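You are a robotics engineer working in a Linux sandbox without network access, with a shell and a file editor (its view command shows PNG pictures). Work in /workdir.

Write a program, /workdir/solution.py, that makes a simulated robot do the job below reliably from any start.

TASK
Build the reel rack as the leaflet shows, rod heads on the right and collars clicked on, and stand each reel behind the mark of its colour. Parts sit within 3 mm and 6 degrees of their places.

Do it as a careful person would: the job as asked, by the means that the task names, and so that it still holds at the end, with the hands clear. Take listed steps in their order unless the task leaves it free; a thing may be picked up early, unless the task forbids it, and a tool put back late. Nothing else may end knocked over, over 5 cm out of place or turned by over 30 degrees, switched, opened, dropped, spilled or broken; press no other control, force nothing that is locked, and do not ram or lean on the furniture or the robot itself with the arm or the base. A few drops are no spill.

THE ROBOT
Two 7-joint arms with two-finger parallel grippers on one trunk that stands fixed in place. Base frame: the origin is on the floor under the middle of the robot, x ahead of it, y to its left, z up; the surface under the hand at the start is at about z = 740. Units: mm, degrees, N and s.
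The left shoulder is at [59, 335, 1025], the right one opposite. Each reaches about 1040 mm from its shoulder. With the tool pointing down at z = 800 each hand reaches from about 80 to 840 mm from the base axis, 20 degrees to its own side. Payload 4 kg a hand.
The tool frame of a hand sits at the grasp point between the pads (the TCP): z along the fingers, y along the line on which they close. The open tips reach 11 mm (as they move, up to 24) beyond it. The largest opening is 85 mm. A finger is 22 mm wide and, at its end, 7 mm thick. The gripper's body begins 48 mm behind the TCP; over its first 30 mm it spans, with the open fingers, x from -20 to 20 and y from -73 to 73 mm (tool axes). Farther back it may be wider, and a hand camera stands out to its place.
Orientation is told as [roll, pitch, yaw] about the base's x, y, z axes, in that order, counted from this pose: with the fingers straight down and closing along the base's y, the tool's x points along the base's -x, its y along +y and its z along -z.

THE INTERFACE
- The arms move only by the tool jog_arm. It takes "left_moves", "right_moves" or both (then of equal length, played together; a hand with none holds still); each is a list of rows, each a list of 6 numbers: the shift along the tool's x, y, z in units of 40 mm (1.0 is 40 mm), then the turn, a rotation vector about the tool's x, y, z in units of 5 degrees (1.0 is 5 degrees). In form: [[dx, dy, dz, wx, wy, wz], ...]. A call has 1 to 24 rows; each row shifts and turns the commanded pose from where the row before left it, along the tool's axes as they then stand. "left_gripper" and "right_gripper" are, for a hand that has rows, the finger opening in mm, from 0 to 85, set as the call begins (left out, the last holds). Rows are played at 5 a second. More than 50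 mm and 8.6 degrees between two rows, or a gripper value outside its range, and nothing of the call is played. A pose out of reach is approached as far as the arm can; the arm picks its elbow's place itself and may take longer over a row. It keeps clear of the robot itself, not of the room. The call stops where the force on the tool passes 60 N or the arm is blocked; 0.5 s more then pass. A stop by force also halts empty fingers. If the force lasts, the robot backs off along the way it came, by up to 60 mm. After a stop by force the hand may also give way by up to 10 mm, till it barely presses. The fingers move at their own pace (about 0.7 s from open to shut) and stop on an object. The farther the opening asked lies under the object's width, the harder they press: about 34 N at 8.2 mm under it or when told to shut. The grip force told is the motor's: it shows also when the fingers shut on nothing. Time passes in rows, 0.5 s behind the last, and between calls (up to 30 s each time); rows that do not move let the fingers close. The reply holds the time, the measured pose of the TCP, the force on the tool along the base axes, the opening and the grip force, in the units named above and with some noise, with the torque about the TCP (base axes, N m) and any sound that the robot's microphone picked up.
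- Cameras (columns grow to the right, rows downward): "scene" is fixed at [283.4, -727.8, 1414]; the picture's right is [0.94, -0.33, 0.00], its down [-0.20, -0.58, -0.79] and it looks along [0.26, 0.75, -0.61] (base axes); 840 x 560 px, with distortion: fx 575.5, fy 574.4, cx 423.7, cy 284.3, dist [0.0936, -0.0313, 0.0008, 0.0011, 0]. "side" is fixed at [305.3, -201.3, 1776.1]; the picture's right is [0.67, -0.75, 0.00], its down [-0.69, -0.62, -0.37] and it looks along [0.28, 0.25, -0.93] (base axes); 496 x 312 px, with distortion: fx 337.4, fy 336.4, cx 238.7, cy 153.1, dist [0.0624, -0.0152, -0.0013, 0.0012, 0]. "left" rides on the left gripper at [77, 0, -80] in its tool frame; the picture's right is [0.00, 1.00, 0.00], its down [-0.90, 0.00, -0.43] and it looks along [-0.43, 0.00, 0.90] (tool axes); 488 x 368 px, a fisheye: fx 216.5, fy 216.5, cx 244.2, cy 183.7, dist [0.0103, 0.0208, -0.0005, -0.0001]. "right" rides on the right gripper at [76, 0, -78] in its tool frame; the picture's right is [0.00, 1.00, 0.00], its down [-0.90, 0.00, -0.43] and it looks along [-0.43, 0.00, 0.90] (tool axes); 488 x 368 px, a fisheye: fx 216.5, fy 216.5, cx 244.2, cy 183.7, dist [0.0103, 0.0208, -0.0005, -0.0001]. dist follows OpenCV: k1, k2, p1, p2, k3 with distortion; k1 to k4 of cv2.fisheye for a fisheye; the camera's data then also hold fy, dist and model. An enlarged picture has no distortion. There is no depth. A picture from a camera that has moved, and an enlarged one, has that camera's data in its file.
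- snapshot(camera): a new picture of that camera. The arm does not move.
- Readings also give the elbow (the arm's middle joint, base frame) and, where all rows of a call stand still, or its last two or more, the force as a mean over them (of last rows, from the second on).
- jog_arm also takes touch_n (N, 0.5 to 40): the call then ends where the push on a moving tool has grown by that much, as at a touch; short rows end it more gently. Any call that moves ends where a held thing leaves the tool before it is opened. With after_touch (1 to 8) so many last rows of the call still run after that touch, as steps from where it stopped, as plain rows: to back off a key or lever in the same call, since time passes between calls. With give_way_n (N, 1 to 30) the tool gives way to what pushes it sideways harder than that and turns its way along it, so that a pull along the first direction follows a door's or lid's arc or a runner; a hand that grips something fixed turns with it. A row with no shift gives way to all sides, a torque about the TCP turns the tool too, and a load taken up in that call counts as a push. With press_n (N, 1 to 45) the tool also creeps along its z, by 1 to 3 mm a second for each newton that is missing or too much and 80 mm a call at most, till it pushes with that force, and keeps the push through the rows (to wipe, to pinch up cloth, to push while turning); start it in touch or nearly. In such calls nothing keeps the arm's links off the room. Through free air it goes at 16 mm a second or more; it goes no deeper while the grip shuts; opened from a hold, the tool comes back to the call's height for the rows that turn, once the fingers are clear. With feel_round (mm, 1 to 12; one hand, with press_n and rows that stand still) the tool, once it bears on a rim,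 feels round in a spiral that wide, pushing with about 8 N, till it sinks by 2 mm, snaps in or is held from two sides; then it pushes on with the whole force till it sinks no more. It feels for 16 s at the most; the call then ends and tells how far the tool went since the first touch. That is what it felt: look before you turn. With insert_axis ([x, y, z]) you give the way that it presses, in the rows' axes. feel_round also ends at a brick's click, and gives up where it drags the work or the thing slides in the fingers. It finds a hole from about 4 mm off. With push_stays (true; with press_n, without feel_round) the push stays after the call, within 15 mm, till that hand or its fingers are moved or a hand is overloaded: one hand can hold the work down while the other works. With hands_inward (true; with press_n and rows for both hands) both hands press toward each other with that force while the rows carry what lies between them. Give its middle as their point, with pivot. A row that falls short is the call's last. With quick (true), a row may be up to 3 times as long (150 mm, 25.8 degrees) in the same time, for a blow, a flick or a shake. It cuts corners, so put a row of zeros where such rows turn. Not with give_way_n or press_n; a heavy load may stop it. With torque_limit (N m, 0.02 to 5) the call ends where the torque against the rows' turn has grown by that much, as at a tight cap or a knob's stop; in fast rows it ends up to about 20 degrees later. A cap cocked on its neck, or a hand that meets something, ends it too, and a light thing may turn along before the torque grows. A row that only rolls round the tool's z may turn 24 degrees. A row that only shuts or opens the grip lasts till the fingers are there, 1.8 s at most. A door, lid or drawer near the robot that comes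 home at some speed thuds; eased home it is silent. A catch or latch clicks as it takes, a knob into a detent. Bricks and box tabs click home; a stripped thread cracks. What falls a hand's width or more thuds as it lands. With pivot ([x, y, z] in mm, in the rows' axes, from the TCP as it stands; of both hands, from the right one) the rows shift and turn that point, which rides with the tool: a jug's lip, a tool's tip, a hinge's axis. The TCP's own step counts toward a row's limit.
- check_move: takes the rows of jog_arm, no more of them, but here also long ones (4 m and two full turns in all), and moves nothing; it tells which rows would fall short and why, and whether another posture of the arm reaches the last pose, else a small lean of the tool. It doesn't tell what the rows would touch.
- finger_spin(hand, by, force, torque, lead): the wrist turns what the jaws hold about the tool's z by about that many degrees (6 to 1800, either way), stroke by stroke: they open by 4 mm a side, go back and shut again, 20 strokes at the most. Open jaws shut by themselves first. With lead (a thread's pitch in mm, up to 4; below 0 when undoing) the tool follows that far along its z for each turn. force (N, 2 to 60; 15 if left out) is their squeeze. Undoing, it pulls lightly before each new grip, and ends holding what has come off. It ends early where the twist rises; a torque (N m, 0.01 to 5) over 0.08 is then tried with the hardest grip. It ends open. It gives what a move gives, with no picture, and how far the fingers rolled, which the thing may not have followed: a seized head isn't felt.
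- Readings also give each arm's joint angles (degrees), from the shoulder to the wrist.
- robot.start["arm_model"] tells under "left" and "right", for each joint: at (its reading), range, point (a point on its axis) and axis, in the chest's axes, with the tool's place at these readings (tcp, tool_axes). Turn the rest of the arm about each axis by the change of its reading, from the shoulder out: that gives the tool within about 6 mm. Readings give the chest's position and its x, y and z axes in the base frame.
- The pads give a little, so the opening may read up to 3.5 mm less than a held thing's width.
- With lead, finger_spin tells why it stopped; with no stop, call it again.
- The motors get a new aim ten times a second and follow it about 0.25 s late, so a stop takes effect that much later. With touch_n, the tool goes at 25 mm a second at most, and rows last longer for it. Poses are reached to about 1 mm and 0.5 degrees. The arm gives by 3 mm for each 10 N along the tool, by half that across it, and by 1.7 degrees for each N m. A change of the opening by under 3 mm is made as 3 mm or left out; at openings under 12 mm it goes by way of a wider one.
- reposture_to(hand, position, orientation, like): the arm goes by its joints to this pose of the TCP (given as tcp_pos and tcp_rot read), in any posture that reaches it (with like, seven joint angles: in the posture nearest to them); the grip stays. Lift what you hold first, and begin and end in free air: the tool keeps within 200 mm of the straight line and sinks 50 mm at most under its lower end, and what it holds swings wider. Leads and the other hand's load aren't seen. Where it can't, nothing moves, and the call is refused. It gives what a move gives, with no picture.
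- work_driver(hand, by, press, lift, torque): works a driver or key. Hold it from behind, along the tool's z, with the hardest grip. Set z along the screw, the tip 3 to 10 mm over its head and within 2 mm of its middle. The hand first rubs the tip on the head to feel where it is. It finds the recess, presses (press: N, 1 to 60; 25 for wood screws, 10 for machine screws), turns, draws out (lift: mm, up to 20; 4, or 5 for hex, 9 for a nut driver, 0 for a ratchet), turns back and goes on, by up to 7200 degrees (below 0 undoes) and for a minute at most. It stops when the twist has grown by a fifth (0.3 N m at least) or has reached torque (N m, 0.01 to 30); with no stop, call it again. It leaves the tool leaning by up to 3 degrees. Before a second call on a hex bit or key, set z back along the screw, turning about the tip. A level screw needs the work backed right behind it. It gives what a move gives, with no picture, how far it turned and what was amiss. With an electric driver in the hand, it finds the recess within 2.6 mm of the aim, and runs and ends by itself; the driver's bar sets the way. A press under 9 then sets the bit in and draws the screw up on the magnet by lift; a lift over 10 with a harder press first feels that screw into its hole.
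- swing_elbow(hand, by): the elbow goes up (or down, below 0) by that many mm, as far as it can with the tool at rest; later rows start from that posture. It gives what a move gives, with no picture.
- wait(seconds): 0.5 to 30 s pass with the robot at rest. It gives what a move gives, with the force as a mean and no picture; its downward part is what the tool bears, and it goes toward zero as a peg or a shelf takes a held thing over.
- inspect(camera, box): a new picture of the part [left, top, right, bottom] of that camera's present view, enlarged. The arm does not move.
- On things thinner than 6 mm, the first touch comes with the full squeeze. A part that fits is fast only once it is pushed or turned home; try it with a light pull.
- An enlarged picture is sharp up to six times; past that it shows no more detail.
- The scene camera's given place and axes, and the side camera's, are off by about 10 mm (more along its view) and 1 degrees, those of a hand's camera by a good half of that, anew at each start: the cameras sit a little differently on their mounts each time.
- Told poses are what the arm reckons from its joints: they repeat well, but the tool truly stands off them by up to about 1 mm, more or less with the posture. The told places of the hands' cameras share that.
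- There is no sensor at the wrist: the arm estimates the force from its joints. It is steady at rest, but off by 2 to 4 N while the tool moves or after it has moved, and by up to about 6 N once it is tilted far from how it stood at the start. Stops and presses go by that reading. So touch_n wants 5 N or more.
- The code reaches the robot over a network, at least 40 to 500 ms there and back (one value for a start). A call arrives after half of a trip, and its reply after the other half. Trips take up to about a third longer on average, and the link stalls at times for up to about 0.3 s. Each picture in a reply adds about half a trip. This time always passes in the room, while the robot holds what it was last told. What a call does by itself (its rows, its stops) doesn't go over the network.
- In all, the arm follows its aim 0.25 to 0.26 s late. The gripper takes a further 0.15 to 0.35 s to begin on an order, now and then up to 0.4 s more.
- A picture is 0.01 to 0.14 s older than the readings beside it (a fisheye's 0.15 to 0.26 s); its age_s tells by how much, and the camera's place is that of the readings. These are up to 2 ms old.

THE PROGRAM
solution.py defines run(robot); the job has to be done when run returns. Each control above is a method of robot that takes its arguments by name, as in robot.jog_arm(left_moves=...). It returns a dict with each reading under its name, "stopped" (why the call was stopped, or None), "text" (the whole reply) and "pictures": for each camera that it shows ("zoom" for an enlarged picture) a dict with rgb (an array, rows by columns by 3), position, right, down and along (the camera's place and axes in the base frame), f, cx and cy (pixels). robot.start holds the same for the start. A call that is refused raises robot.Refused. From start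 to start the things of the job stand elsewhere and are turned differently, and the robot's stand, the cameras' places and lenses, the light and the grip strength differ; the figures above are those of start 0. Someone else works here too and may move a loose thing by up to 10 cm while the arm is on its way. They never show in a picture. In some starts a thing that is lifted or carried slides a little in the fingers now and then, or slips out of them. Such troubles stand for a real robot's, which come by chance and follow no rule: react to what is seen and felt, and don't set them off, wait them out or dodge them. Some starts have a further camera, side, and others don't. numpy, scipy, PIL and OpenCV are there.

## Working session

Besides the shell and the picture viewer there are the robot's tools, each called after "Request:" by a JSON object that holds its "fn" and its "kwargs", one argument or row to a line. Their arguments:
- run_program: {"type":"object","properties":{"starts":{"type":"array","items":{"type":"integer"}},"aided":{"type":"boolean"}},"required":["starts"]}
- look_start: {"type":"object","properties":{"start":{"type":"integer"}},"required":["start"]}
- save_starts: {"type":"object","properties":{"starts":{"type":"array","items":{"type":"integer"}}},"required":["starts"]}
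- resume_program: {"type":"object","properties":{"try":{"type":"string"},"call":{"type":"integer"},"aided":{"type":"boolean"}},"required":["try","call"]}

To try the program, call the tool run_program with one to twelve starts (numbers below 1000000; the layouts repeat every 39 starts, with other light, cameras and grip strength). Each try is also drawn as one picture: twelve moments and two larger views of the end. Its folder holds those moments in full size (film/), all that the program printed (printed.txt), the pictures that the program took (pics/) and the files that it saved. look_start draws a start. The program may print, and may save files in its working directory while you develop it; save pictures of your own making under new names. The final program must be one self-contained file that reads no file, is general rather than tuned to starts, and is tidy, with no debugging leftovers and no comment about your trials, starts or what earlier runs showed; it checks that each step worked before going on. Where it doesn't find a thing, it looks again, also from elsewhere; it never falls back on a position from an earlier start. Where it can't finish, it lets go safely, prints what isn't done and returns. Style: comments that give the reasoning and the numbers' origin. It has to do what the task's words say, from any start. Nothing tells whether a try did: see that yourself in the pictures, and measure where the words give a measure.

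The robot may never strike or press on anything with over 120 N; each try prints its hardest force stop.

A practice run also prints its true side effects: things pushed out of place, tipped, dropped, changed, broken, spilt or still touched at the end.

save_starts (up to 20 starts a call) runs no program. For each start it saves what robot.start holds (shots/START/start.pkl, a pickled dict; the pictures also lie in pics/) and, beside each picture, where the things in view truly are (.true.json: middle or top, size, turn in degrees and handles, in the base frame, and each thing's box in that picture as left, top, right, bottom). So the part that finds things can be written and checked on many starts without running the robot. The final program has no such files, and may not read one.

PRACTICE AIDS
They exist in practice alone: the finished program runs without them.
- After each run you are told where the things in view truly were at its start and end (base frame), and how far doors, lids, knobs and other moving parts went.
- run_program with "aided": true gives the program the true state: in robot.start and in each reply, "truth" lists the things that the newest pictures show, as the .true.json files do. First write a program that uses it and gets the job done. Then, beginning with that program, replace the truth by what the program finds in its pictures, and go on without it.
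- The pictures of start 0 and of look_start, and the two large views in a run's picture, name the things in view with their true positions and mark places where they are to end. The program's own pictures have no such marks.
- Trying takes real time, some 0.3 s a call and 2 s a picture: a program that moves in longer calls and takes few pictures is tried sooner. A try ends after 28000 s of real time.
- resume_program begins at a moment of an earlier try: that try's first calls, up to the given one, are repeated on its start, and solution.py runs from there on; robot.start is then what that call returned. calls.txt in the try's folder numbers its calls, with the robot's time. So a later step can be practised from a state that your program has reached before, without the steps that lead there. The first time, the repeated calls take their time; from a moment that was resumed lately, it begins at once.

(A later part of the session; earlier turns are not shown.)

```bash
cd /workdir; wc -l src/*.py dev/*.py; cat dev/build.sh dev/brief.sh dev/res.sh dev/hooks.py dev/exp_job.py
```

```text
    77 src/10_geometry.py
    84 src/20_shape.py
   110 src/30_parts.py
   220 src/40_fit.py
   122 src/50_detect.py
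    67 src/55_table.py
   207 src/60_hand.py
   105 src/65_plan.py
   465 src/70_job.py
    13 dev/data.py
    12 dev/dbg1.py
    22 dev/dbg2.py
    13 dev/dbg3.py
    13 dev/dbg4.py
    20 dev/dbg5.py
    16 dev/exp_job.py
    17 dev/exp_survey.py
    35 dev/fit5.py
    49 dev/fit_base.py
    29 dev/fit_base2.py
    65 dev/fit_parts.py
    23 dev/fit_parts2.py
    18 dev/fit_parts3.py
    32 dev/fit_parts4.py
    81 dev/hooks.py
    60 dev/lib0.py
    13 dev/list.py
    16 dev/m.py
    18 dev/mont.py
    25 dev/rect.py
    17 dev/test_find.py
    16 dev/test_survey.py
    57 dev/tk.py
  2137 total
#!/bin/bash
# build.sh [extra dev files...]: no argument gives the final file
cd /workdir; if [ $# -eq 0 ]; then cat src/*.py > solution.py; else cat src/*.py dev/hooks.py "$@" > solution.py; fi
python3 -m py_compile solution.py && wc -l solution.py
#!/bin/bash
# brief.sh RUN [regex]: the log without the moves
grep -av "\] photo\|\] MOVE\|SAVED\|^  " /workdir/runs/$1/log.txt | sed -E 's/np.float(64|32)//g; s/([0-9]\.[0-9]{2})[0-9]+/\1/g; s/  +/ /g' | grep -aE "${2:-.}" | cut -c1-${W:-170}
#!/bin/bash
# res.sh RUN CALL: the next resumed try of that start loads the state saved at that call
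ls /workdir/runs/$1/st/$(printf %03d $2)_* > /workdir/tmp/resume_${1##*start}; cat /workdir/tmp/resume_${1##*start}


# ---- development hooks (never part of the final file) ----
import pickle as _pk, time as _tm, os as _os, traceback as _tb, sys as _sys, glob as _gl
_os.environ['OMP_NUM_THREADS']='1'; cv2.setNumThreads(1)
np.set_printoptions(precision=2,suppress=True,linewidth=200)
_log=open('log.txt','w',buffering=1); _state=dict(n=0,truth={},rig=None,pic=None,tr=None)
def LOG(*a):
    r=_state['rig']; print('[%d %.0fs]'%(_state['n'],r.reading.get('t',0) if r else 0),*a,file=_log)
_call=Rig.call
def _where():
    f=_sys._getframe(2); names=[]
    while f and f.f_code.co_name!='run':
        if f.f_code.co_name not in('play','move','attempt','_photo2','photograph','look','<lambda>','<listcomp>','_fa2'): names.append(f.f_code.co_name)
        f=f.f_back
    return '/'.join(names[:2][::-1])
def _call2(self,control,**k):
    _state['rig']=self; r=_call(self,control,**k); _state['n']+=1
    if control=='inspect': _state['pic']=r['pictures']['zoom']; _state['tr']=r.get('truth')
    else:
        hs=[h for h in('left','right') if h+'_moves' in k or k.get('hand')==h] or ['left','right']
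        LOG('MOVE' if control=='jog_arm' else control,_where(),' '.join('%s=%s'%(a.replace('left_','').replace('right_',''),len(b) if 'moves' in a else b) for a,b in k.items()),*['%s %s %s F%s g%.1f/%.0f q%s'%(h[0],r[h+'_tcp_pos'],r[h+'_tcp_rot'],r[h+'_force'],r[h+'_finger_gap'],r[h+'_grasp_force'],[round(x) for x in r[h+'_joint angles']]) for h in hs if h+'_tcp_pos' in r],
            (r['stopped'] or '')[:140])
        for l in r['text'].split('\n'):
            if l and not l.startswith(('chest','t:','stopped','truth','left joints','right joints',*[h+'_'+k for h in('left','right') for k in('tcp','force','moment','finger','grasp','joint','elbow','mean')])): LOG('TEXT',l)
    return r
Rig.call=_call2
_photo=Hand.photograph
def _photo2(self,*a,**k):
    v=_photo(self,*a,**k)
    tag='/'.join(_sys._getframe(i).f_code.co_name for i in (3,2,1)); v.n=_state['n']
    d=dict(_state['pic'],tool=v.chain[0].T.copy(),mount=self.mount.T.copy(),cast=self.cast,gap=self.gap,hand=self.name,tag=tag,truth=_state['tr'],other=(self.rig.other(self).T,self.rig.other(self).gap))
    j=_state.get('job')
    if j is not None:
        d['rack']=j.rack.T if j.rack else None; d['load']=(j.load.kind,j.load.hand.name,j.load.T) if j.load else None; d['fitted']=list(j.fitted)
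    d.pop('rgb'); _os.makedirs('v',exist_ok=True); _pk.dump(d,open('v/%03d.pkl'%_state['n'],'wb')); cv2.imwrite('v/%03d.png'%_state['n'],_state['pic']['rgb'][...,::-1])
    LOG('photo',self.name,tag,'f=%d'%d['f']); return v
Hand.photograph=_photo2
def TRUE(word,near):
    tr=[t for t in (_state['tr'] or []) if word in t['name']]
    t=min(tr,key=lambda t:np.linalg.norm(t['centre']-near),default=None)
    return t and (t['centre'],t.get('yaw'),t.get('tilt'))
def DRAW(views,bodies):
    for v in views:
        im=(255*np.clip(v.rgb/1.5,0,1)**.7).astype('u1')[...,::-1].copy()
        for b in bodies:
            _,px,n,_=visible_edges(v,b); _,_,m,c,sc=match_edges(v,b,1.0)
            for p,mm,cc,s in zip(px,m,c,sc): cv2.circle(im,(int(p[0]),int(p[1])),1,(0,255,0) if cc>.2 and abs(mm)<max(1.5,.5*s) else (255,0,255),-1)
        _os.makedirs('o',exist_ok=True); cv2.imwrite('o/%03d.jpg'%v.n,im)
_ag=agreement
def agreement(view,body,tolerance=0.5):
    a=_ag(view,body,tolerance)
    if tolerance>1: LOG('second look',getattr(body,'kind',''),'%.2f'%a)
    return a
def _named():
    g=globals(); t={('class',k):v for k,v in g.items() if isinstance(v,type) and v.__module__==Job.__module__}
    t.update({('shape',k):v for k,v in SHAPES.items()})
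    t.update({('lie',k,i):l for k,v in LIES.items() for i,l in enumerate(v)})
    t.update({('grip',k,i):l for k,v in GRIPS.items() for i,l in enumerate(v)})
    t.update({('ogrip',k,i):l for k,v in OTHER_GRIPS.items() for i,l in enumerate(v)})
    t.update({('seat',s.name):s for s in SEATS})
    return t
def SAVE(job,name=''):
    ids={id(v):k for k,v in _named().items()}; ids[id(job.rig.robot)]=('robot',)
    class P(_pk.Pickler):
        def persistent_id(self,o): return ids.get(id(o))
    _os.makedirs('st',exist_ok=True)
    with open('st/%03d_t%.1f.pkl'%(_state['n'],job.rig.reading['t']),'wb') as f:
        c=job.clutter; job.clutter=c[::MAP_CELL,::MAP_CELL].copy(); P(f).dump(dict(job=job,n=_state['n'])); job.clutter=c
    LOG('SAVED',name)
def RESUME(robot):
    """the state named in /workdir/tmp/resume_START (a path), if this is a resumed try"""
    if 'arm_model' in robot.start and robot.start['t']==0: return None
    path=open('/workdir/tmp/resume_%s'%_os.getcwd().split('start')[-1]).read().strip()
    t=_named(); t[('robot',)]=robot
    class U(_pk.Unpickler):
        def persistent_load(self,k): return t[k]
    d=U(open(path,'rb')).load(); job=d['job']; _state['n']=d['n']; _state['rig']=job.rig
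    job.clutter=job.clutter.repeat(MAP_CELL,0).repeat(MAP_CELL,1)
    LOG('RESUMED',path,'t then',job.rig.reading['t'],'now',robot.start.get('t'))
    return job
def run(robot):
    job=RESUME(robot)
    try:
        if job is None:
            job=_state['job']=Job(robot)
            job.attempt(job.calibrate)
            job.attempt(job.bring_base)
        _state['job']=job
        for seat in SEATS:
            if seat.name not in job.fitted:
                SAVE(job); LOG('=====',seat.name); job.attempt(job.fill,seat)
        for h in job.hands.values(): job.park(h)
        print('done')
    except Exception as e:
        LOG(_tb.format_exc()); print('FAIL',_state['n'],repr(e)[:200])
    print('cpu %.0f'%_tm.process_time())
```

```bash
cd /workdir; cat src/10_geometry.py src/20_shape.py src/30_parts.py
```

```text
import functools

import cv2
import numpy as np
from scipy import ndimage
from scipy.spatial import ConvexHull
from scipy.spatial.transform import Rotation

# ----------------------------------------------------------------------------
# Poses: 4 x 4 matrices, in mm and degrees
# ----------------------------------------------------------------------------

X, Y, Z = np.eye(3)
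POINT_DOWN = np.diag([-1.0, 1.0, -1.0])  # the tool's axes at roll = pitch = yaw = 0


def unit(v):
    v = np.asarray(v, float)
    return v / np.maximum(np.linalg.norm(v, axis=-1, keepdims=True), 1e-9)


def wrap(angle, period=360.0):
    return (angle + period / 2) % period - period / 2


def turn(axis, angle):
    return Rotation.from_rotvec(unit(axis) * angle, degrees=True).as_matrix()


def pose(at=(0, 0, 0), axes=np.eye(3)):
    T = np.eye(4)
    T[:3, :3], T[:3, 3] = axes, at
    return T


def inv(T):
    return pose(-T[:3, :3].T @ T[:3, 3], T[:3, :3].T)


def apply(T, points):
    return np.asarray(points, float) @ T[:3, :3].T + T[:3, 3]


def shifted(T, by):
    """T moved along the base's axes."""
    return pose(T[:3, 3] + by, T[:3, :3])


def twist(T):
    """Shift and rotation vector of T."""
    return np.r_[T[:3, 3], Rotation.from_matrix(T[:3, :3]).as_rotvec(degrees=True)]


def from_twist(t):
    return pose(t[:3], Rotation.from_rotvec(t[3:], degrees=True).as_matrix())


def apart(A, B):
    """Distance and angle between two poses."""
    t = twist(inv(A) @ B)
    return np.linalg.norm(t[:3]), np.linalg.norm(t[3:])


def heading(v):
    return np.degrees(np.arctan2(v[1], v[0]))


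def level(at, yaw):
    return pose(at, turn(Z, yaw))


def tool_down(at, yaw):
    return pose(at, turn(Z, yaw) @ POINT_DOWN)


def grid(*axes):
    return np.stack(np.meshgrid(*axes, indexing="ij"), -1)


# ----------------------------------------------------------------------------
# Shapes: sampled edges to match with pictures, and convex solids that hide them
# ----------------------------------------------------------------------------

class Shape:
    """Each edge sample has a place, a direction, the way out of the region that it bounds,
    the normals of the two faces that meet there, and the 'tone' which is higher inside."""

    def __init__(self, spacing=3.0):
        self.spacing = spacing
        self.samples = np.zeros((0, 16))
        self.tones = np.zeros(0, "U8")
        self.solids = []
        self.skin = np.zeros((0, 3))  # points along all solids' edges and across their faces

    def edge(self, a, b, out, n1, n2, tone, outline_only=False):
        a, b = np.asarray(a, float), np.asarray(b, float)
        n = max(1, int(round(np.linalg.norm(b - a) / self.spacing)))
        at = a + np.outer((np.arange(n) + 0.5) / n, b - a)
        rest = np.r_[unit(b - a), unit(out), unit(n1), unit(n2), outline_only]
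        self.samples = np.vstack([self.samples, np.c_[at, np.tile(rest, (n, 1))]])
        self.tones = np.r_[self.tones, [tone] * n]

    def patch(self, corners, normal, tone):
        """The rim of a convex patch in a face: a mark, a hole, a slot or the face itself."""
        corners = np.asarray(corners, float)
        for a, b in zip(corners, np.roll(corners, -1, 0)):
            out = np.cross(b - a, normal)
            self.edge(a, b, out * np.sign(out @ (a - corners.mean(0))), normal, normal, tone)

    def solid(self, corners, tone=None):
        """The convex hull of the corners; with a tone, its outline is matched as well."""
        corners = np.asarray(corners, float).reshape(-1, 3)
        hull = ConvexHull(corners)
        self.solids.append((np.unique(hull.equations.round(5), axis=0), corners))
        skin = [self.skin]
        for i, (triangle, others) in enumerate(zip(hull.simplices, hull.neighbors)):
            for k, j in enumerate(others):
                n1, n2 = hull.equations[i, :3], hull.equations[j, :3]
                a, b = corners[np.delete(triangle, k)]
                if i < j:
                    skin.append(np.linspace(a, b, 2 + int(np.linalg.norm(b - a) / 6)))
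                    if tone and n1 @ n2 < 0.9999:
                        self.edge(a, b, n1 + n2, n1, n2, tone, outline_only=True)
        self.skin = np.unique(np.vstack(skin).round(2), axis=0)

    def facing(self, eyes):
        """For each eye, which samples it would see if nothing stood in the way."""
        s = self.samples
        rays = np.asarray(eyes)[..., None, :] - s[:, :3]
        front1, front2 = (rays * s[:, 9:12]).sum(-1), (rays * s[:, 12:15]).sum(-1)
        return np.where(s[:, 15] > 0, (front1 > 0) != (front2 > 0), front1 > 0.15 * np.linalg.norm(rays, axis=-1))

    def contains(self, points, margin):
        """Which points lie in a solid, grown by the margin."""
        return np.any([(points @ planes[:, :3].T + planes[:, 3] < margin).all(-1) for planes, _ in self.solids], 0)

    def hides(self, points, eye, margin):
        """Which points lie behind a solid, grown by the margin, as seen from the eye."""
        hidden = np.zeros(len(points), bool)
        for planes, _ in self.solids:
            start = points @ planes[:, :3].T + planes[:, 3] - margin
            rate = (eye - points) @ planes[:, :3].T
            cross = -start / np.where(np.abs(rate) < 1e-9, 1e-9, rate)
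            enter = np.where(rate < 0, cross, 0).max(1)
            leave = np.where(rate >= 0, cross, 1).min(1)
            hidden |= np.maximum(enter, 0) < np.minimum(leave, 1)
        return hidden


def box(xs, ys, zs):
    return grid(xs, ys, zs).reshape(-1, 3)


def rectangle(x, y, z, half_x, half_y):
    return [(x + i * half_x, y + j * half_y, z) for i, j in ((-1, -1), (1, -1), (1, 1), (-1, 1))]


def ring(x, radius, y=0.0, z=0.0, n=24):
    """A regular polygon round an axis that runs along x."""
    a = np.arange(n) * 2 * np.pi / n
    return np.c_[np.full(n, float(x)), y + radius * np.cos(a), z + radius * np.sin(a)]


# ----------------------------------------------------------------------------
# The kit and the hand. Sizes were measured by fitting these shapes to close pictures.
# ----------------------------------------------------------------------------

TABLE = 740.0  # the table top's height, from the task's description

# The rack's axes: x to the right and y to the back, seen with the marks in front; the origin lies
# on the table under the middle slot.
PLATE_TOP, SLOT_FLOOR, WALL_TOP, WALL_OUTSIDE = 18.0, 10.0, 46.0, 93.0
PITCH = 36.7                                   # from slot to slot, and from mark to mark
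SLOTS = PITCH * np.arange(-2, 3)
BAYS = PITCH * np.arange(-1.5, 2)
MARK_Y, PEG_Y, PEG_TOP = -82.7, -66.0, 28.3
HOLE_Y, HOLE_Z, HOLE_RADIUS = 34.0, 35.0, 4.4
DIVIDER_HEIGHT = 62.0
ROD_RADIUS, ROD_LENGTH, HEAD_RADIUS, HEAD_LENGTH, ROD_REST_Z = 4.0, 199.0, 8.9, 17.8, 18.0
ROD_Z = 33.5                                   # a rod lies at the bottom of its holes
COLLAR_LENGTH, COLLAR_RADIUS, COLLAR_FLAT = 16.6, 10.0, 8.65
COLLAR_SEAM = -3.45                            # a fine line round the collar, nearer to its closed end
GUIDE_HEIGHT, TOOTH = 19.8, 17.0
REEL_RADIUS, REEL_WIDTH, TOTE_FLOOR = 51.0, 20.0, 2.0
COLOURS = ("green", "red", "blue", "yellow")


def make_base():
    shape = Shape(4.0)
    shape.solid(box([-93, 93], [-91, 58], [3, PLATE_TOP]))
    shape.patch(rectangle(0, -16.5, PLATE_TOP, 93, 74.5), Z, "light")
    for x in SLOTS:
        shape.patch(rectangle(x, 0, PLATE_TOP, 6.6, 52.65), Z, "dark")
    for x, colour in zip(BAYS, COLOURS):
        shape.patch(rectangle(x, MARK_Y, PLATE_TOP, 13.9, 6.35), Z, colour)
    for side in (-1, 1):
        shape.solid(box([side * 83.1, side * WALL_OUTSIDE], [-50, 50], [PLATE_TOP, WALL_TOP]))
        for x, out in ((side * 83.1, -side * X), (side * WALL_OUTSIDE, side * X)):
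            shape.edge((x, -46, WALL_TOP), (x, 46, WALL_TOP), out, Z, Z, "light")
            for y in (-HOLE_Y, HOLE_Y):
                shape.patch(ring(x, HOLE_RADIUS, y, HOLE_Z, 12), out, "dark")
    return shape


def make_divider():
    """x across its thickness, y along it, z up from the middle of its foot; its edges are bevelled."""
    shape = Shape(3.0)
    shape.solid([(face * (6 - 0.7 * (1 - inset)), end * (y - 0.6 * inset), z + rise * inset)
                 for face in (-1, 1) for end in (-1, 1) for inset in (0, 1)
                 for y, z, rise in ((52, 0, 0.6), (52, 39.5, -0.3), (26.3, DIVIDER_HEIGHT, -0.6))], "dark")
    return shape


def make_rod():
    """x from under the head to the tip. The shaft mirrors the table at its rim, and looks thinner than 8 mm."""
    shape = Shape(2.0)
    shape.solid([ring(-HEAD_LENGTH, HEAD_RADIUS), ring(0, HEAD_RADIUS)], "orange")
    shape.spacing = 4.0
    shape.solid([ring(x, r, n=12) for x, r in ((-1, 3.6), (ROD_LENGTH - 6.4, 3.6), (ROD_LENGTH, 1.5))], "steel")
    return shape


def make_collar():
    """x along its axis toward the open end; two of its six corners point along y."""
    shape = Shape(1.5)
    shape.solid([ring(side * COLLAR_LENGTH / 2, COLLAR_RADIUS, n=6) for side in (-1, 1)], "orange")
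    return shape


def make_guide():
    """x along it, z up from the middle of its foot; it has a tooth before each divider."""
    shape = Shape(3.0)
    shape.solid(box([-81.3, 81.3], [-6.8, 6.8], [0, 11.8]), "grey")
    for x in SLOTS:  # a tooth's root lies within the bar, so that it adds no edges
        shape.solid(rectangle(x, 0, GUIDE_HEIGHT, TOOTH / 2, 6.8) + rectangle(x, 0, 9, 7.7, 6.5), "grey")
    return shape


def make_reel(colour):
    """x along its axis: two coloured flanges with the black tape between them."""
    shape = Shape(4.0)
    for side in (-1, 1):
        shape.solid([ring(side * x, REEL_RADIUS, n=48) for x in (REEL_WIDTH / 2 - 1.5, REEL_WIDTH / 2)], colour)
    shape.solid([ring(side * 8, 47.0) for side in (-1, 1)])
    return shape


SHAPES = {"base": make_base(), "divider": make_divider(), "rod": make_rod(), "collar": make_collar(),
          "guide": make_guide(), **{colour: make_reel(colour) for colour in COLOURS}}


def finger_tip(gap):
    """How far the tips reach beyond the TCP: each finger swings on a 57.5 mm link, 11 mm at full opening."""
    return np.sqrt(57.5 ** 2 - (gap / 2 - 5.6) ** 2) - 33.3


@functools.cache
def make_hand(gap, camera=True):
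    """The hand in the tool's axes, with its fingers so many whole mm apart."""
    shape, tip, pad = Shape(), finger_tip(gap), gap / 2
    for side in (-1, 1):
        shape.solid(box([-11, 11], side * np.array([pad, pad + 7]), [tip - 38, tip]))
        shape.solid(box([-7.5, 7.5], side * np.array([pad + 7, pad + 13.5]), [tip - 42, tip - 7]))
        shape.solid(np.r_[box([-14, 14], side * np.array([pad, pad + 14]), [tip - 38]),  # knuckle
                          box([-14, 14], [side * (pad + 32)], [tip - 47]),
                          box([-20, 20], side * np.array([5, 73]), [-85, -72])])
    shape.solid(box([-20, 20], [-22, 22], [-75, -48]))     # palm
    shape.solid(box([-62, 42], [-44, 44], [-300, -68]))    # body and wrist
    if camera:
        shape.solid(box([42, 110], [-25, 25], [-220, -62]))
    return shape
```

```bash
cd /workdir; cat src/40_fit.py src/50_detect.py
```

```text
# ----------------------------------------------------------------------------
# Pictures, and fitting shapes to their edges
# ----------------------------------------------------------------------------

CLEAR_EDGE = 0.02  # a fall of tone per pixel that stands out of the grain; the table's brightness is 1
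EDGE_SIGMA = 1.0   # pixels; fits leave 0.25, but neighbouring samples err alike
HUES = {"red": (2, 11), "orange": (22, 9), "yellow": (44, 13), "green": (128, 30), "blue": (220, 25)}  # middle, half width


def colour_cast(rgb):
    """The table's colour in a hand camera's wide picture, whose upper middle is mostly table."""
    height, width = rgb.shape[:2]
    pixels = rgb[height // 8:height // 2, width // 4:3 * width // 4].reshape(-1, 3).astype(float)
    pixels = pixels[pixels.mean(1) > 0.5 * np.percentile(pixels.mean(1), 75)]
    return np.median(pixels / pixels.mean(1, keepdims=True), 0)


def against_table(rgb, cast):
    """The picture in units of the table's colour. The exposure changes from picture to picture;
    the table is told from the white parts by being a tenth bluer."""
    rgb = cv2.GaussianBlur(rgb.astype(np.float32), (0, 0), 0.8) / cast.astype(np.float32)
    coarse = cv2.resize(rgb, None, fx=1 / 8, fy=1 / 8, interpolation=cv2.INTER_AREA).reshape(-1, 3)
    light = coarse.mean(1)
    table = (np.ptp(coarse, axis=1) < 0.04 * light) & (light > 0.4 * np.percentile(light, 95))
    return rgb / np.float32(np.percentile(light[table], 60) if table.mean() > 0.04 else 150.0)


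def tone_of(rgb, name):
    """A picture in which the named kind of surface is higher than what lies round it."""
    red, green, blue = np.moveaxis(rgb, 2, 0)
    light = (red + green + blue) / 3
    return {"light": lambda: light, "any": lambda: light, "dark": lambda: -light, "grey": lambda: -light,
            "steel": lambda: np.maximum(3 * (red - blue) / (light + 0.1), np.minimum(2 * light - 2.2, 0.3)),
            "orange": lambda: red - blue,
            "red": lambda: red - green, "yellow": lambda: (red + green) / 2 - blue,
            "green": lambda: green - red, "blue": lambda: blue - red}[name]()


def mask_of(rgb, name):
    """Where the picture shows the named kind of surface."""
    hue, saturation, value = np.moveaxis(cv2.cvtColor(rgb, cv2.COLOR_RGB2HSV), 2, 0)
    if name in HUES:
        middle, half_width = HUES[name]
        return (np.abs(wrap(hue - middle)) < half_width) & (saturation > 0.25) & (value > 0.17)
    return {"dark": value < 0.45,
            "grey": (value > 0.25) & (value < 0.88) & (saturation < 0.1),
            "steel": (value > 0.35) & (saturation < 0.25),
            "table": (value > 0.55) & (value < 1.22) & (saturation < 0.045)}[name]


class Link:
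    """A pose that a fit may change. Sigma (mm and degrees, along its own axes) tells how far
    its first value is trusted; without sigma it is fixed."""

    def __init__(self, T, sigma=None):
        self.T, self.first = T.copy(), T.copy()
        self.sigma = None if sigma is None else np.asarray(sigma, float)


class Body:
    """A shape whose pose is the product of a chain of links."""

    def __init__(self, shape, *chain):
        self.shape, self.chain = shape, chain

    @property
    def T(self):
        T = np.eye(4)
        for link in self.chain:
            T = T @ link.T
        return T

    @property
    def points(self):
        return apply(self.T, self.shape.skin)

    def motions(self, points):
        """For each free link, how the points move per mm and degree of it."""
        T = np.eye(4)
        for link in self.chain:
            T = T @ link.T
            if link.sigma is not None:
                axes = np.broadcast_to(T[:3, :3].T, (len(points), 3, 3))
                swing = np.cross(axes, (points - T[:3, 3])[:, None]) * np.pi / 180
                yield link, np.concatenate([axes, swing], 1)


class View(Body):
    """An enlarged picture (a pinhole camera: x right, y down, z ahead) and what hides parts of it."""

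    def __init__(self, picture, cast, chain, hands):
        super().__init__(None, *chain)
        self.rgb = against_table(picture["rgb"], cast)
        self.f, self.centre = picture["f"], np.array([picture["cx"], picture["cy"]])
        self.size = np.array(self.rgb.shape[1::-1])
        self.hands, self.screens = list(hands), list(hands)
        self.tone = functools.cache(lambda name: tone_of(self.rgb, name))
        self.mask = functools.cache(lambda name: mask_of(self.rgb, name).astype(np.float32))

    def project(self, points):
        p = apply(inv(self.T), points)
        return self.centre + self.f * p[..., :2] / np.maximum(p[..., 2:], 1e-3)

    def covers(self, pixels, margin=0.0):
        return ((pixels >= margin) & (pixels <= self.size - 1 - margin)).all(-1)

    def hidden(self, points, of):
        """Which points of a body's outline don't show: behind something, or before its own kind."""
        hidden, eye = np.zeros(len(points), bool), self.T[:3, 3]
        for body in self.screens:
            if body is not of:
                back = inv(body.T)
                ends = eye + 3 * (points - eye) if body.shape is of.shape else points
                hidden |= body.shape.hides(apply(back, ends), apply(back, eye), 0.7)
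        return hidden

    def silhouette(self, bodies, margin):
        """A mask of the bodies, grown by the margin."""
        mask = np.zeros(self.size[::-1], np.uint8)
        for body in bodies:
            for _, corners in body.shape.solids:
                corners = (apply(body.T, corners)[:, None] + margin * np.r_[np.eye(3), -np.eye(3)]).reshape(-1, 3)
                corners = corners[apply(inv(self.T), corners)[:, 2] > 10]
                if len(corners):
                    cv2.fillConvexPoly(mask, cv2.convexHull(self.project(corners).astype(np.int32)), 1)
        return mask

    def mapped(self, image, cells, outside=0):
        """The image's values at a grid of places."""
        pixels = (self.project(cells) - 0.5).astype(np.float32)
        return cv2.remap(image.astype(np.float32), pixels, None, cv2.INTER_LINEAR, borderValue=outside)


def sample(image, pixels):
    """Bilinear values at pixels[..., (column, row)]. Pixel centres lie at half numbers."""
    flat = np.asarray(pixels, float).reshape(-1, 2) - 0.5
    values = ndimage.map_coordinates(image, flat.T[::-1], order=1, mode="nearest")
    return values.reshape(np.shape(pixels)[:-1])


def visible_edges(view, body):
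    """Places, picture positions, outward picture normals and tones of the edge samples in view."""
    shape, T = body.shape, body.T
    s, eye = shape.samples, apply(inv(T), view.T[:3, 3])
    seen = shape.facing(eye)
    seen[seen] = ~shape.hides(s[seen, :3], eye, -0.15)
    seen[seen] = ~view.hidden(apply(T, s[seen, :3]), body)
    s, tones = s[seen], shape.tones[seen]
    points = apply(T, s[:, :3])
    pixels = view.project(points)
    along = view.project(apply(T, s[:, :3] + 0.1 * s[:, 3:6])) - pixels
    out = view.project(apply(T, s[:, :3] + 0.1 * s[:, 6:9])) - pixels
    normals = unit(along[:, ::-1] * [1, -1])
    normals *= np.sign((normals * out).sum(1))[:, None]
    keep = view.covers(pixels, 4)
    return points[keep], pixels[keep], normals[keep], tones[keep]


def match_edges(view, body, reach):
    """Looks for each visible edge within reach (mm) across it. Gives the samples' places, the
    rates (pixels per mm) at which they cross their edge, the misses (pixels), how clear each
    edge is (0 to 1), and the pixels per mm there."""
    points, pixels, normals, tones = visible_edges(view, body)
    p = apply(inv(view.T), points)
    scale = view.f / p[:, 2]
    rates = np.c_[normals, -(normals * p[:, :2]).sum(1) / p[:, 2]] * scale[:, None] @ view.T[:3, :3].T
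    span = np.maximum(reach * scale, 2.5)[:, None]
    steps = np.arange(-np.ceil(span.max(initial=3)) - 2, np.ceil(span.max(initial=3)) + 2.1, 0.5)
    spots = pixels[:, None] + steps[:, None] * normals[:, None]
    profile = np.zeros((len(points), len(steps)))
    for name in set(tones):
        mine = tones == name
        for side in (-1.5, 0, 1.5):  # three parallel profiles average the grain away
            profile[mine] += sample(view.tone(name), spots[mine] + side * normals[mine, None, ::-1] * [1, -1]) / 3
    fall = -ndimage.gaussian_filter1d(profile, 1.5, axis=1, order=1, mode="nearest") * 2
    fall = np.where(tones[:, None] == "any", np.abs(fall), fall)
    peaks = (fall >= np.roll(fall, 1, 1)) & (fall > np.roll(fall, -1, 1)) & (np.abs(steps) <= span)
    merit = np.where(peaks, fall * (1 - 0.6 * (steps / span) ** 2), 0)
    rows, best = np.arange(len(points)), merit.argmax(1).clip(1, len(steps) - 2)
    before, top, after = (fall[rows, best + k] for k in (-1, 0, 1))
    misses = steps[best] + 0.25 * (before - after) / np.minimum(before - 2 * top + after, -1e-9)
    clear = np.where(merit.max(1, initial=0) > 0, np.clip(top / CLEAR_EDGE - 0.25, 0, 1), 0)
    return points, rates, np.where(clear > 0, misses, 0), clear, scale


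def fit(pairs, reaches=(6, 4, 2.5, 1.5, 1, 0.6), limits=None):
    """Moves all free links of the (view, body) pairs till the bodies' edges lie on the pictures'.
    Gives, for each pair, the share of its visible edge samples that were found in place."""
    links = list({id(link): link for pair in pairs for body in pair for link in body.chain
                  if link.sigma is not None}.values())
    index = {id(link): slice(6 * i, 6 * i + 6) for i, link in enumerate(links)}
    stiffness = np.concatenate([link.sigma for link in links]) ** -2.0
    for reach in reaches:
        rows = []
        for view, body in pairs:
            within = min(reach, (limits or {}).get(body, reach))
            points, rates, misses, clear, scale = match_edges(view, body, within)
            J = np.zeros((len(points), 6 * len(links)))
            for sign, mover in ((1, body), (-1, view)):
                for link, motion in mover.motions(points):
                    J[:, index[id(link)]] += sign * np.einsum("nij,nj->ni", motion, rates)
            rows.append((J, misses, clear, np.maximum(within * scale, 2.5)))
        J, misses, clear, span = (np.concatenate(part) for part in zip(*rows))
        drift = np.concatenate([twist(inv(link.first) @ link.T) for link in links])
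        step = np.zeros(len(drift))
        for width in (1.0, 0.6, 0.4, 0.3):  # ever narrower Cauchy weights shed the false matches
            weights = clear / (1 + ((misses - J @ step) / (0.6 * width * span)) ** 2) ** 2 / EDGE_SIGMA ** 2
            step = np.linalg.solve(J.T * weights @ J + np.diag(stiffness), J.T @ (weights * misses) - stiffness * drift)
        for link in links:
            link.T = link.T @ from_twist(step[index[id(link)]])
    return [agreement(view, body) for view, body in pairs]


def agreement(view, body, tolerance=0.5):
    """The share of the body's visible edge samples with a clear edge within the tolerance (mm) or 1.5 pixels."""
    _, _, misses, clear, scale = match_edges(view, body, 2 * tolerance)
    found = (clear > 0.2) & (np.abs(misses) < np.maximum(tolerance * scale, 1.5))
    return found.sum() / max(len(found), 12)


# ----------------------------------------------------------------------------
# Finding parts on the table
# ----------------------------------------------------------------------------

class Lie:
    """One way in which a part can lie: its pose above the origin, the turn after which it looks
    the same, a point on it that shows its colour from any side, and the tones to look for."""

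    def __init__(self, T, period, anchor, *tones):
        self.T, self.period, self.anchor, self.tones = T, period, apply(T, anchor), tones


LIES = {
    "base": [Lie(pose(), 360, (BAYS[0], MARK_Y, PLATE_TOP), *COLOURS)],
    "divider": [Lie(pose(), 180, (0, 0, 31), "dark")],
    "rod": [Lie(pose([0, 0, ROD_REST_Z]), 360, (-10, 0, 0), "orange", "steel")],
    "collar": [Lie(pose([0, 0, COLLAR_FLAT]), 180, (0, 0, 0), "orange")],
    "guide": [Lie(pose(), 180, (0, 0, 10), "grey")],
    **{colour: [Lie(pose([0, 0, TOTE_FLOOR + REEL_RADIUS]), 360, (9.2, 0, 50), colour)] for colour in COLOURS}}

ON_TABLE = [10, 10, 0.4, 0.1, 0.1, 8]  # the freedom of a part that rests on the table
WORK_AREA = np.array([[270, -620], [900, 620]])  # the table within the arms' reach


class Part(Body):
    """A part that rests on the table: the first link is its place and yaw, the second how it lies."""

    def __init__(self, kind, lie, T, sigma=ON_TABLE):
        super().__init__(SHAPES[kind], Link(T, sigma), Link(lie.T))
        self.kind, self.lie, self.merit = kind, lie, 0.0

    @property
    def middle(self):
        return apply(self.T, (self.shape.skin.min(0) + self.shape.skin.max(0)) / 2)


def guesses(view, kind, lie, area, count):
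    """The likeliest places of a part that lies so. Its outline is tried at every yaw on every spot of
    its colour, in a map of the picture at the anchor's height with cells of 1 mm."""
    shape, eye, height = SHAPES[kind], view.T[:3, 3], TABLE + lie.anchor[2]
    wanted = np.isin(shape.tones, lie.tones)
    extent = np.linalg.norm(apply(lie.T, shape.samples[wanted, :3]) - lie.anchor, axis=1).max()
    yaws = np.arange(0, lie.period, min(15.0, np.degrees(4 / extent)))  # the far end moves by 4 mm a step
    poses = np.array([level((0, 0, 0), yaw) @ pose(-lie.anchor) @ lie.T for yaw in yaws])
    rim, area = int(extent + 60), np.asarray(area, int)
    corner = area[0] - rim
    cells = grid(np.arange(corner[0], area[1, 0] + rim), np.arange(corner[1], area[1, 1] + rim), [height])[:, :, 0]
    masks, tones = (np.array([cv2.GaussianBlur(view.mapped(image(tone), cells), (0, 0), 1.0) for tone in lie.tones])
                    for image in (view.mask, view.tone))
    masks *= 1 - view.mapped(view.silhouette(view.hands, 2.0), cells)
    layer = np.array([lie.tones.index(tone) if tone in lie.tones else 0 for tone in shape.tones])
    seeds = np.argwhere(masks[0, rim:-rim:3, rim:-rim:3] > 0.2) * 3 + rim
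    tiles, found = seeds // 48 @ [1000, 1], []
    for tile in np.unique(tiles):  # within a tile, the outline looks much the same
        spots = seeds[tiles == tile]
        near_eye = eye - cells[tuple(spots.T)].mean(0)
        seen = shape.facing(np.einsum("nij,ni->nj", poses[:, :3, :3], near_eye - poses[:, :3, 3])) & wanted
        evenly = (np.arange(40) / 40 * seen.sum(1)[:, None]).astype(int)
        chosen = np.take_along_axis(np.argsort(~seen, 1, kind="stable"), evenly, 1)
        s = shape.samples[chosen]
        rays = [np.einsum("nij,nkj->nki", poses[:, :3, :3], s[..., :3] + 0.1 * way) + poses[:, None, :3, 3] - near_eye
                for way in (0, s[..., 3:6], s[..., 6:9])]
        at, along, out = (near_eye[:2] - ray[..., :2] * near_eye[2] / np.minimum(ray[..., 2:], -1) for ray in rays)
        normals = unit((along - at)[..., ::-1] * [1, -1])
        normals *= np.sign((normals * (out - at)).sum(-1))[..., None]
        stride = [masks.shape[2], 1]
        inner, outer = ((spots @ stride)[:, None, None] + layer[chosen] * masks[0].size
                        + np.round(at + offset * normals).clip(-rim, rim - 1).astype(int) @ stride for offset in (-1.5, 2.5))
        contrast = np.clip((tones.take(inner) - tones.take(outer)) / 0.15, -0.3, 1)
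        score = (masks.take(inner) * (0.3 + contrast)).mean(2)
        found += [(row.max(), *spot, yaws[row.argmax()]) for row, spot in zip(score, spots)]
    parts, taken = [], []
    for score, i, j, yaw in sorted(found, reverse=True)[:40 * count]:
        if len(parts) < count and score > 0.3 and all(np.hypot(i - k, j - m) > 10 for k, m in taken):
            taken.append((i, j))
            parts.append(Part(kind, lie, level([*cells[i, j, :2], TABLE], yaw) @ pose([*-lie.anchor[:2], 0])))
    return parts


def in_sight(view, body):
    """The share of the body's outline that is in the picture and not hidden."""
    facing = body.shape.facing(apply(inv(body.T), view.T[:3, 3]))
    points = apply(body.T, body.shape.samples[facing, :3])
    return np.mean(view.covers(view.project(points), 4) & ~view.hidden(points, body))


def refine(part, views, reaches=(4, 3, 2, 1.2, 0.8)):
    """Fits the part to the pictures that show it. Its merit is the share of its outline that was found,
    where a picture that shows less than two thirds of it counts for less."""
    shares = np.array([in_sight(view, part) for view in views])
    views, shares = [view for view, share in zip(views, shares) if share > 0.3], shares[shares > 0.3]
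    part.merit = 0.0
    if views:
        part.merit = np.dot(fit([(view, part) for view in views], reaches), shares) / max(shares.sum(), 0.67)
    return part


def find(kind, views, area=WORK_AREA, count=6, lies=None, turns=(0,)):
    """The parts of a kind that the pictures show, best first. Each guess is fitted from the given turns."""
    tried = [refine(Part(kind, lie, guess.chain[0].T @ level((0, 0, 0), yaw)), views)
             for view in views for lie in lies or LIES[kind] for guess in guesses(view, kind, lie, area, count) for yaw in turns]
    parts = []
    for part in sorted(tried, key=lambda part: -part.merit):
        if not any(overlap(part, other) for other in parts):
            parts.append(part)
    return parts


def overlap(a, b, margin=0.0):
    return b.shape.contains(apply(inv(b.T) @ a.T, a.shape.skin), margin).any()


def seam_depth(view, T):
    """How much darker than the sides round it a close picture shows the seam of a collar at T."""
    corners, eye = ring(0, COLLAR_RADIUS, n=6), apply(inv(T), view.T[:3, 3])
    line = np.vstack([np.linspace(a, b, 12)[2:-2] for a, b in zip(corners, np.roll(corners, -1, 0))
                      if unit(a + b) @ unit(eye * [0, 1, 1]) > 0.4])
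    lines = line + np.outer(COLLAR_SEAM + np.arange(-1.6, 1.7, 0.2), X)[:, None]
    light = sample(view.tone("light"), view.project(apply(T, lines))).mean(1)
    return ((light[:-8] + light[8:]) / 2 - light[4:-4]).max() / light.mean()
```

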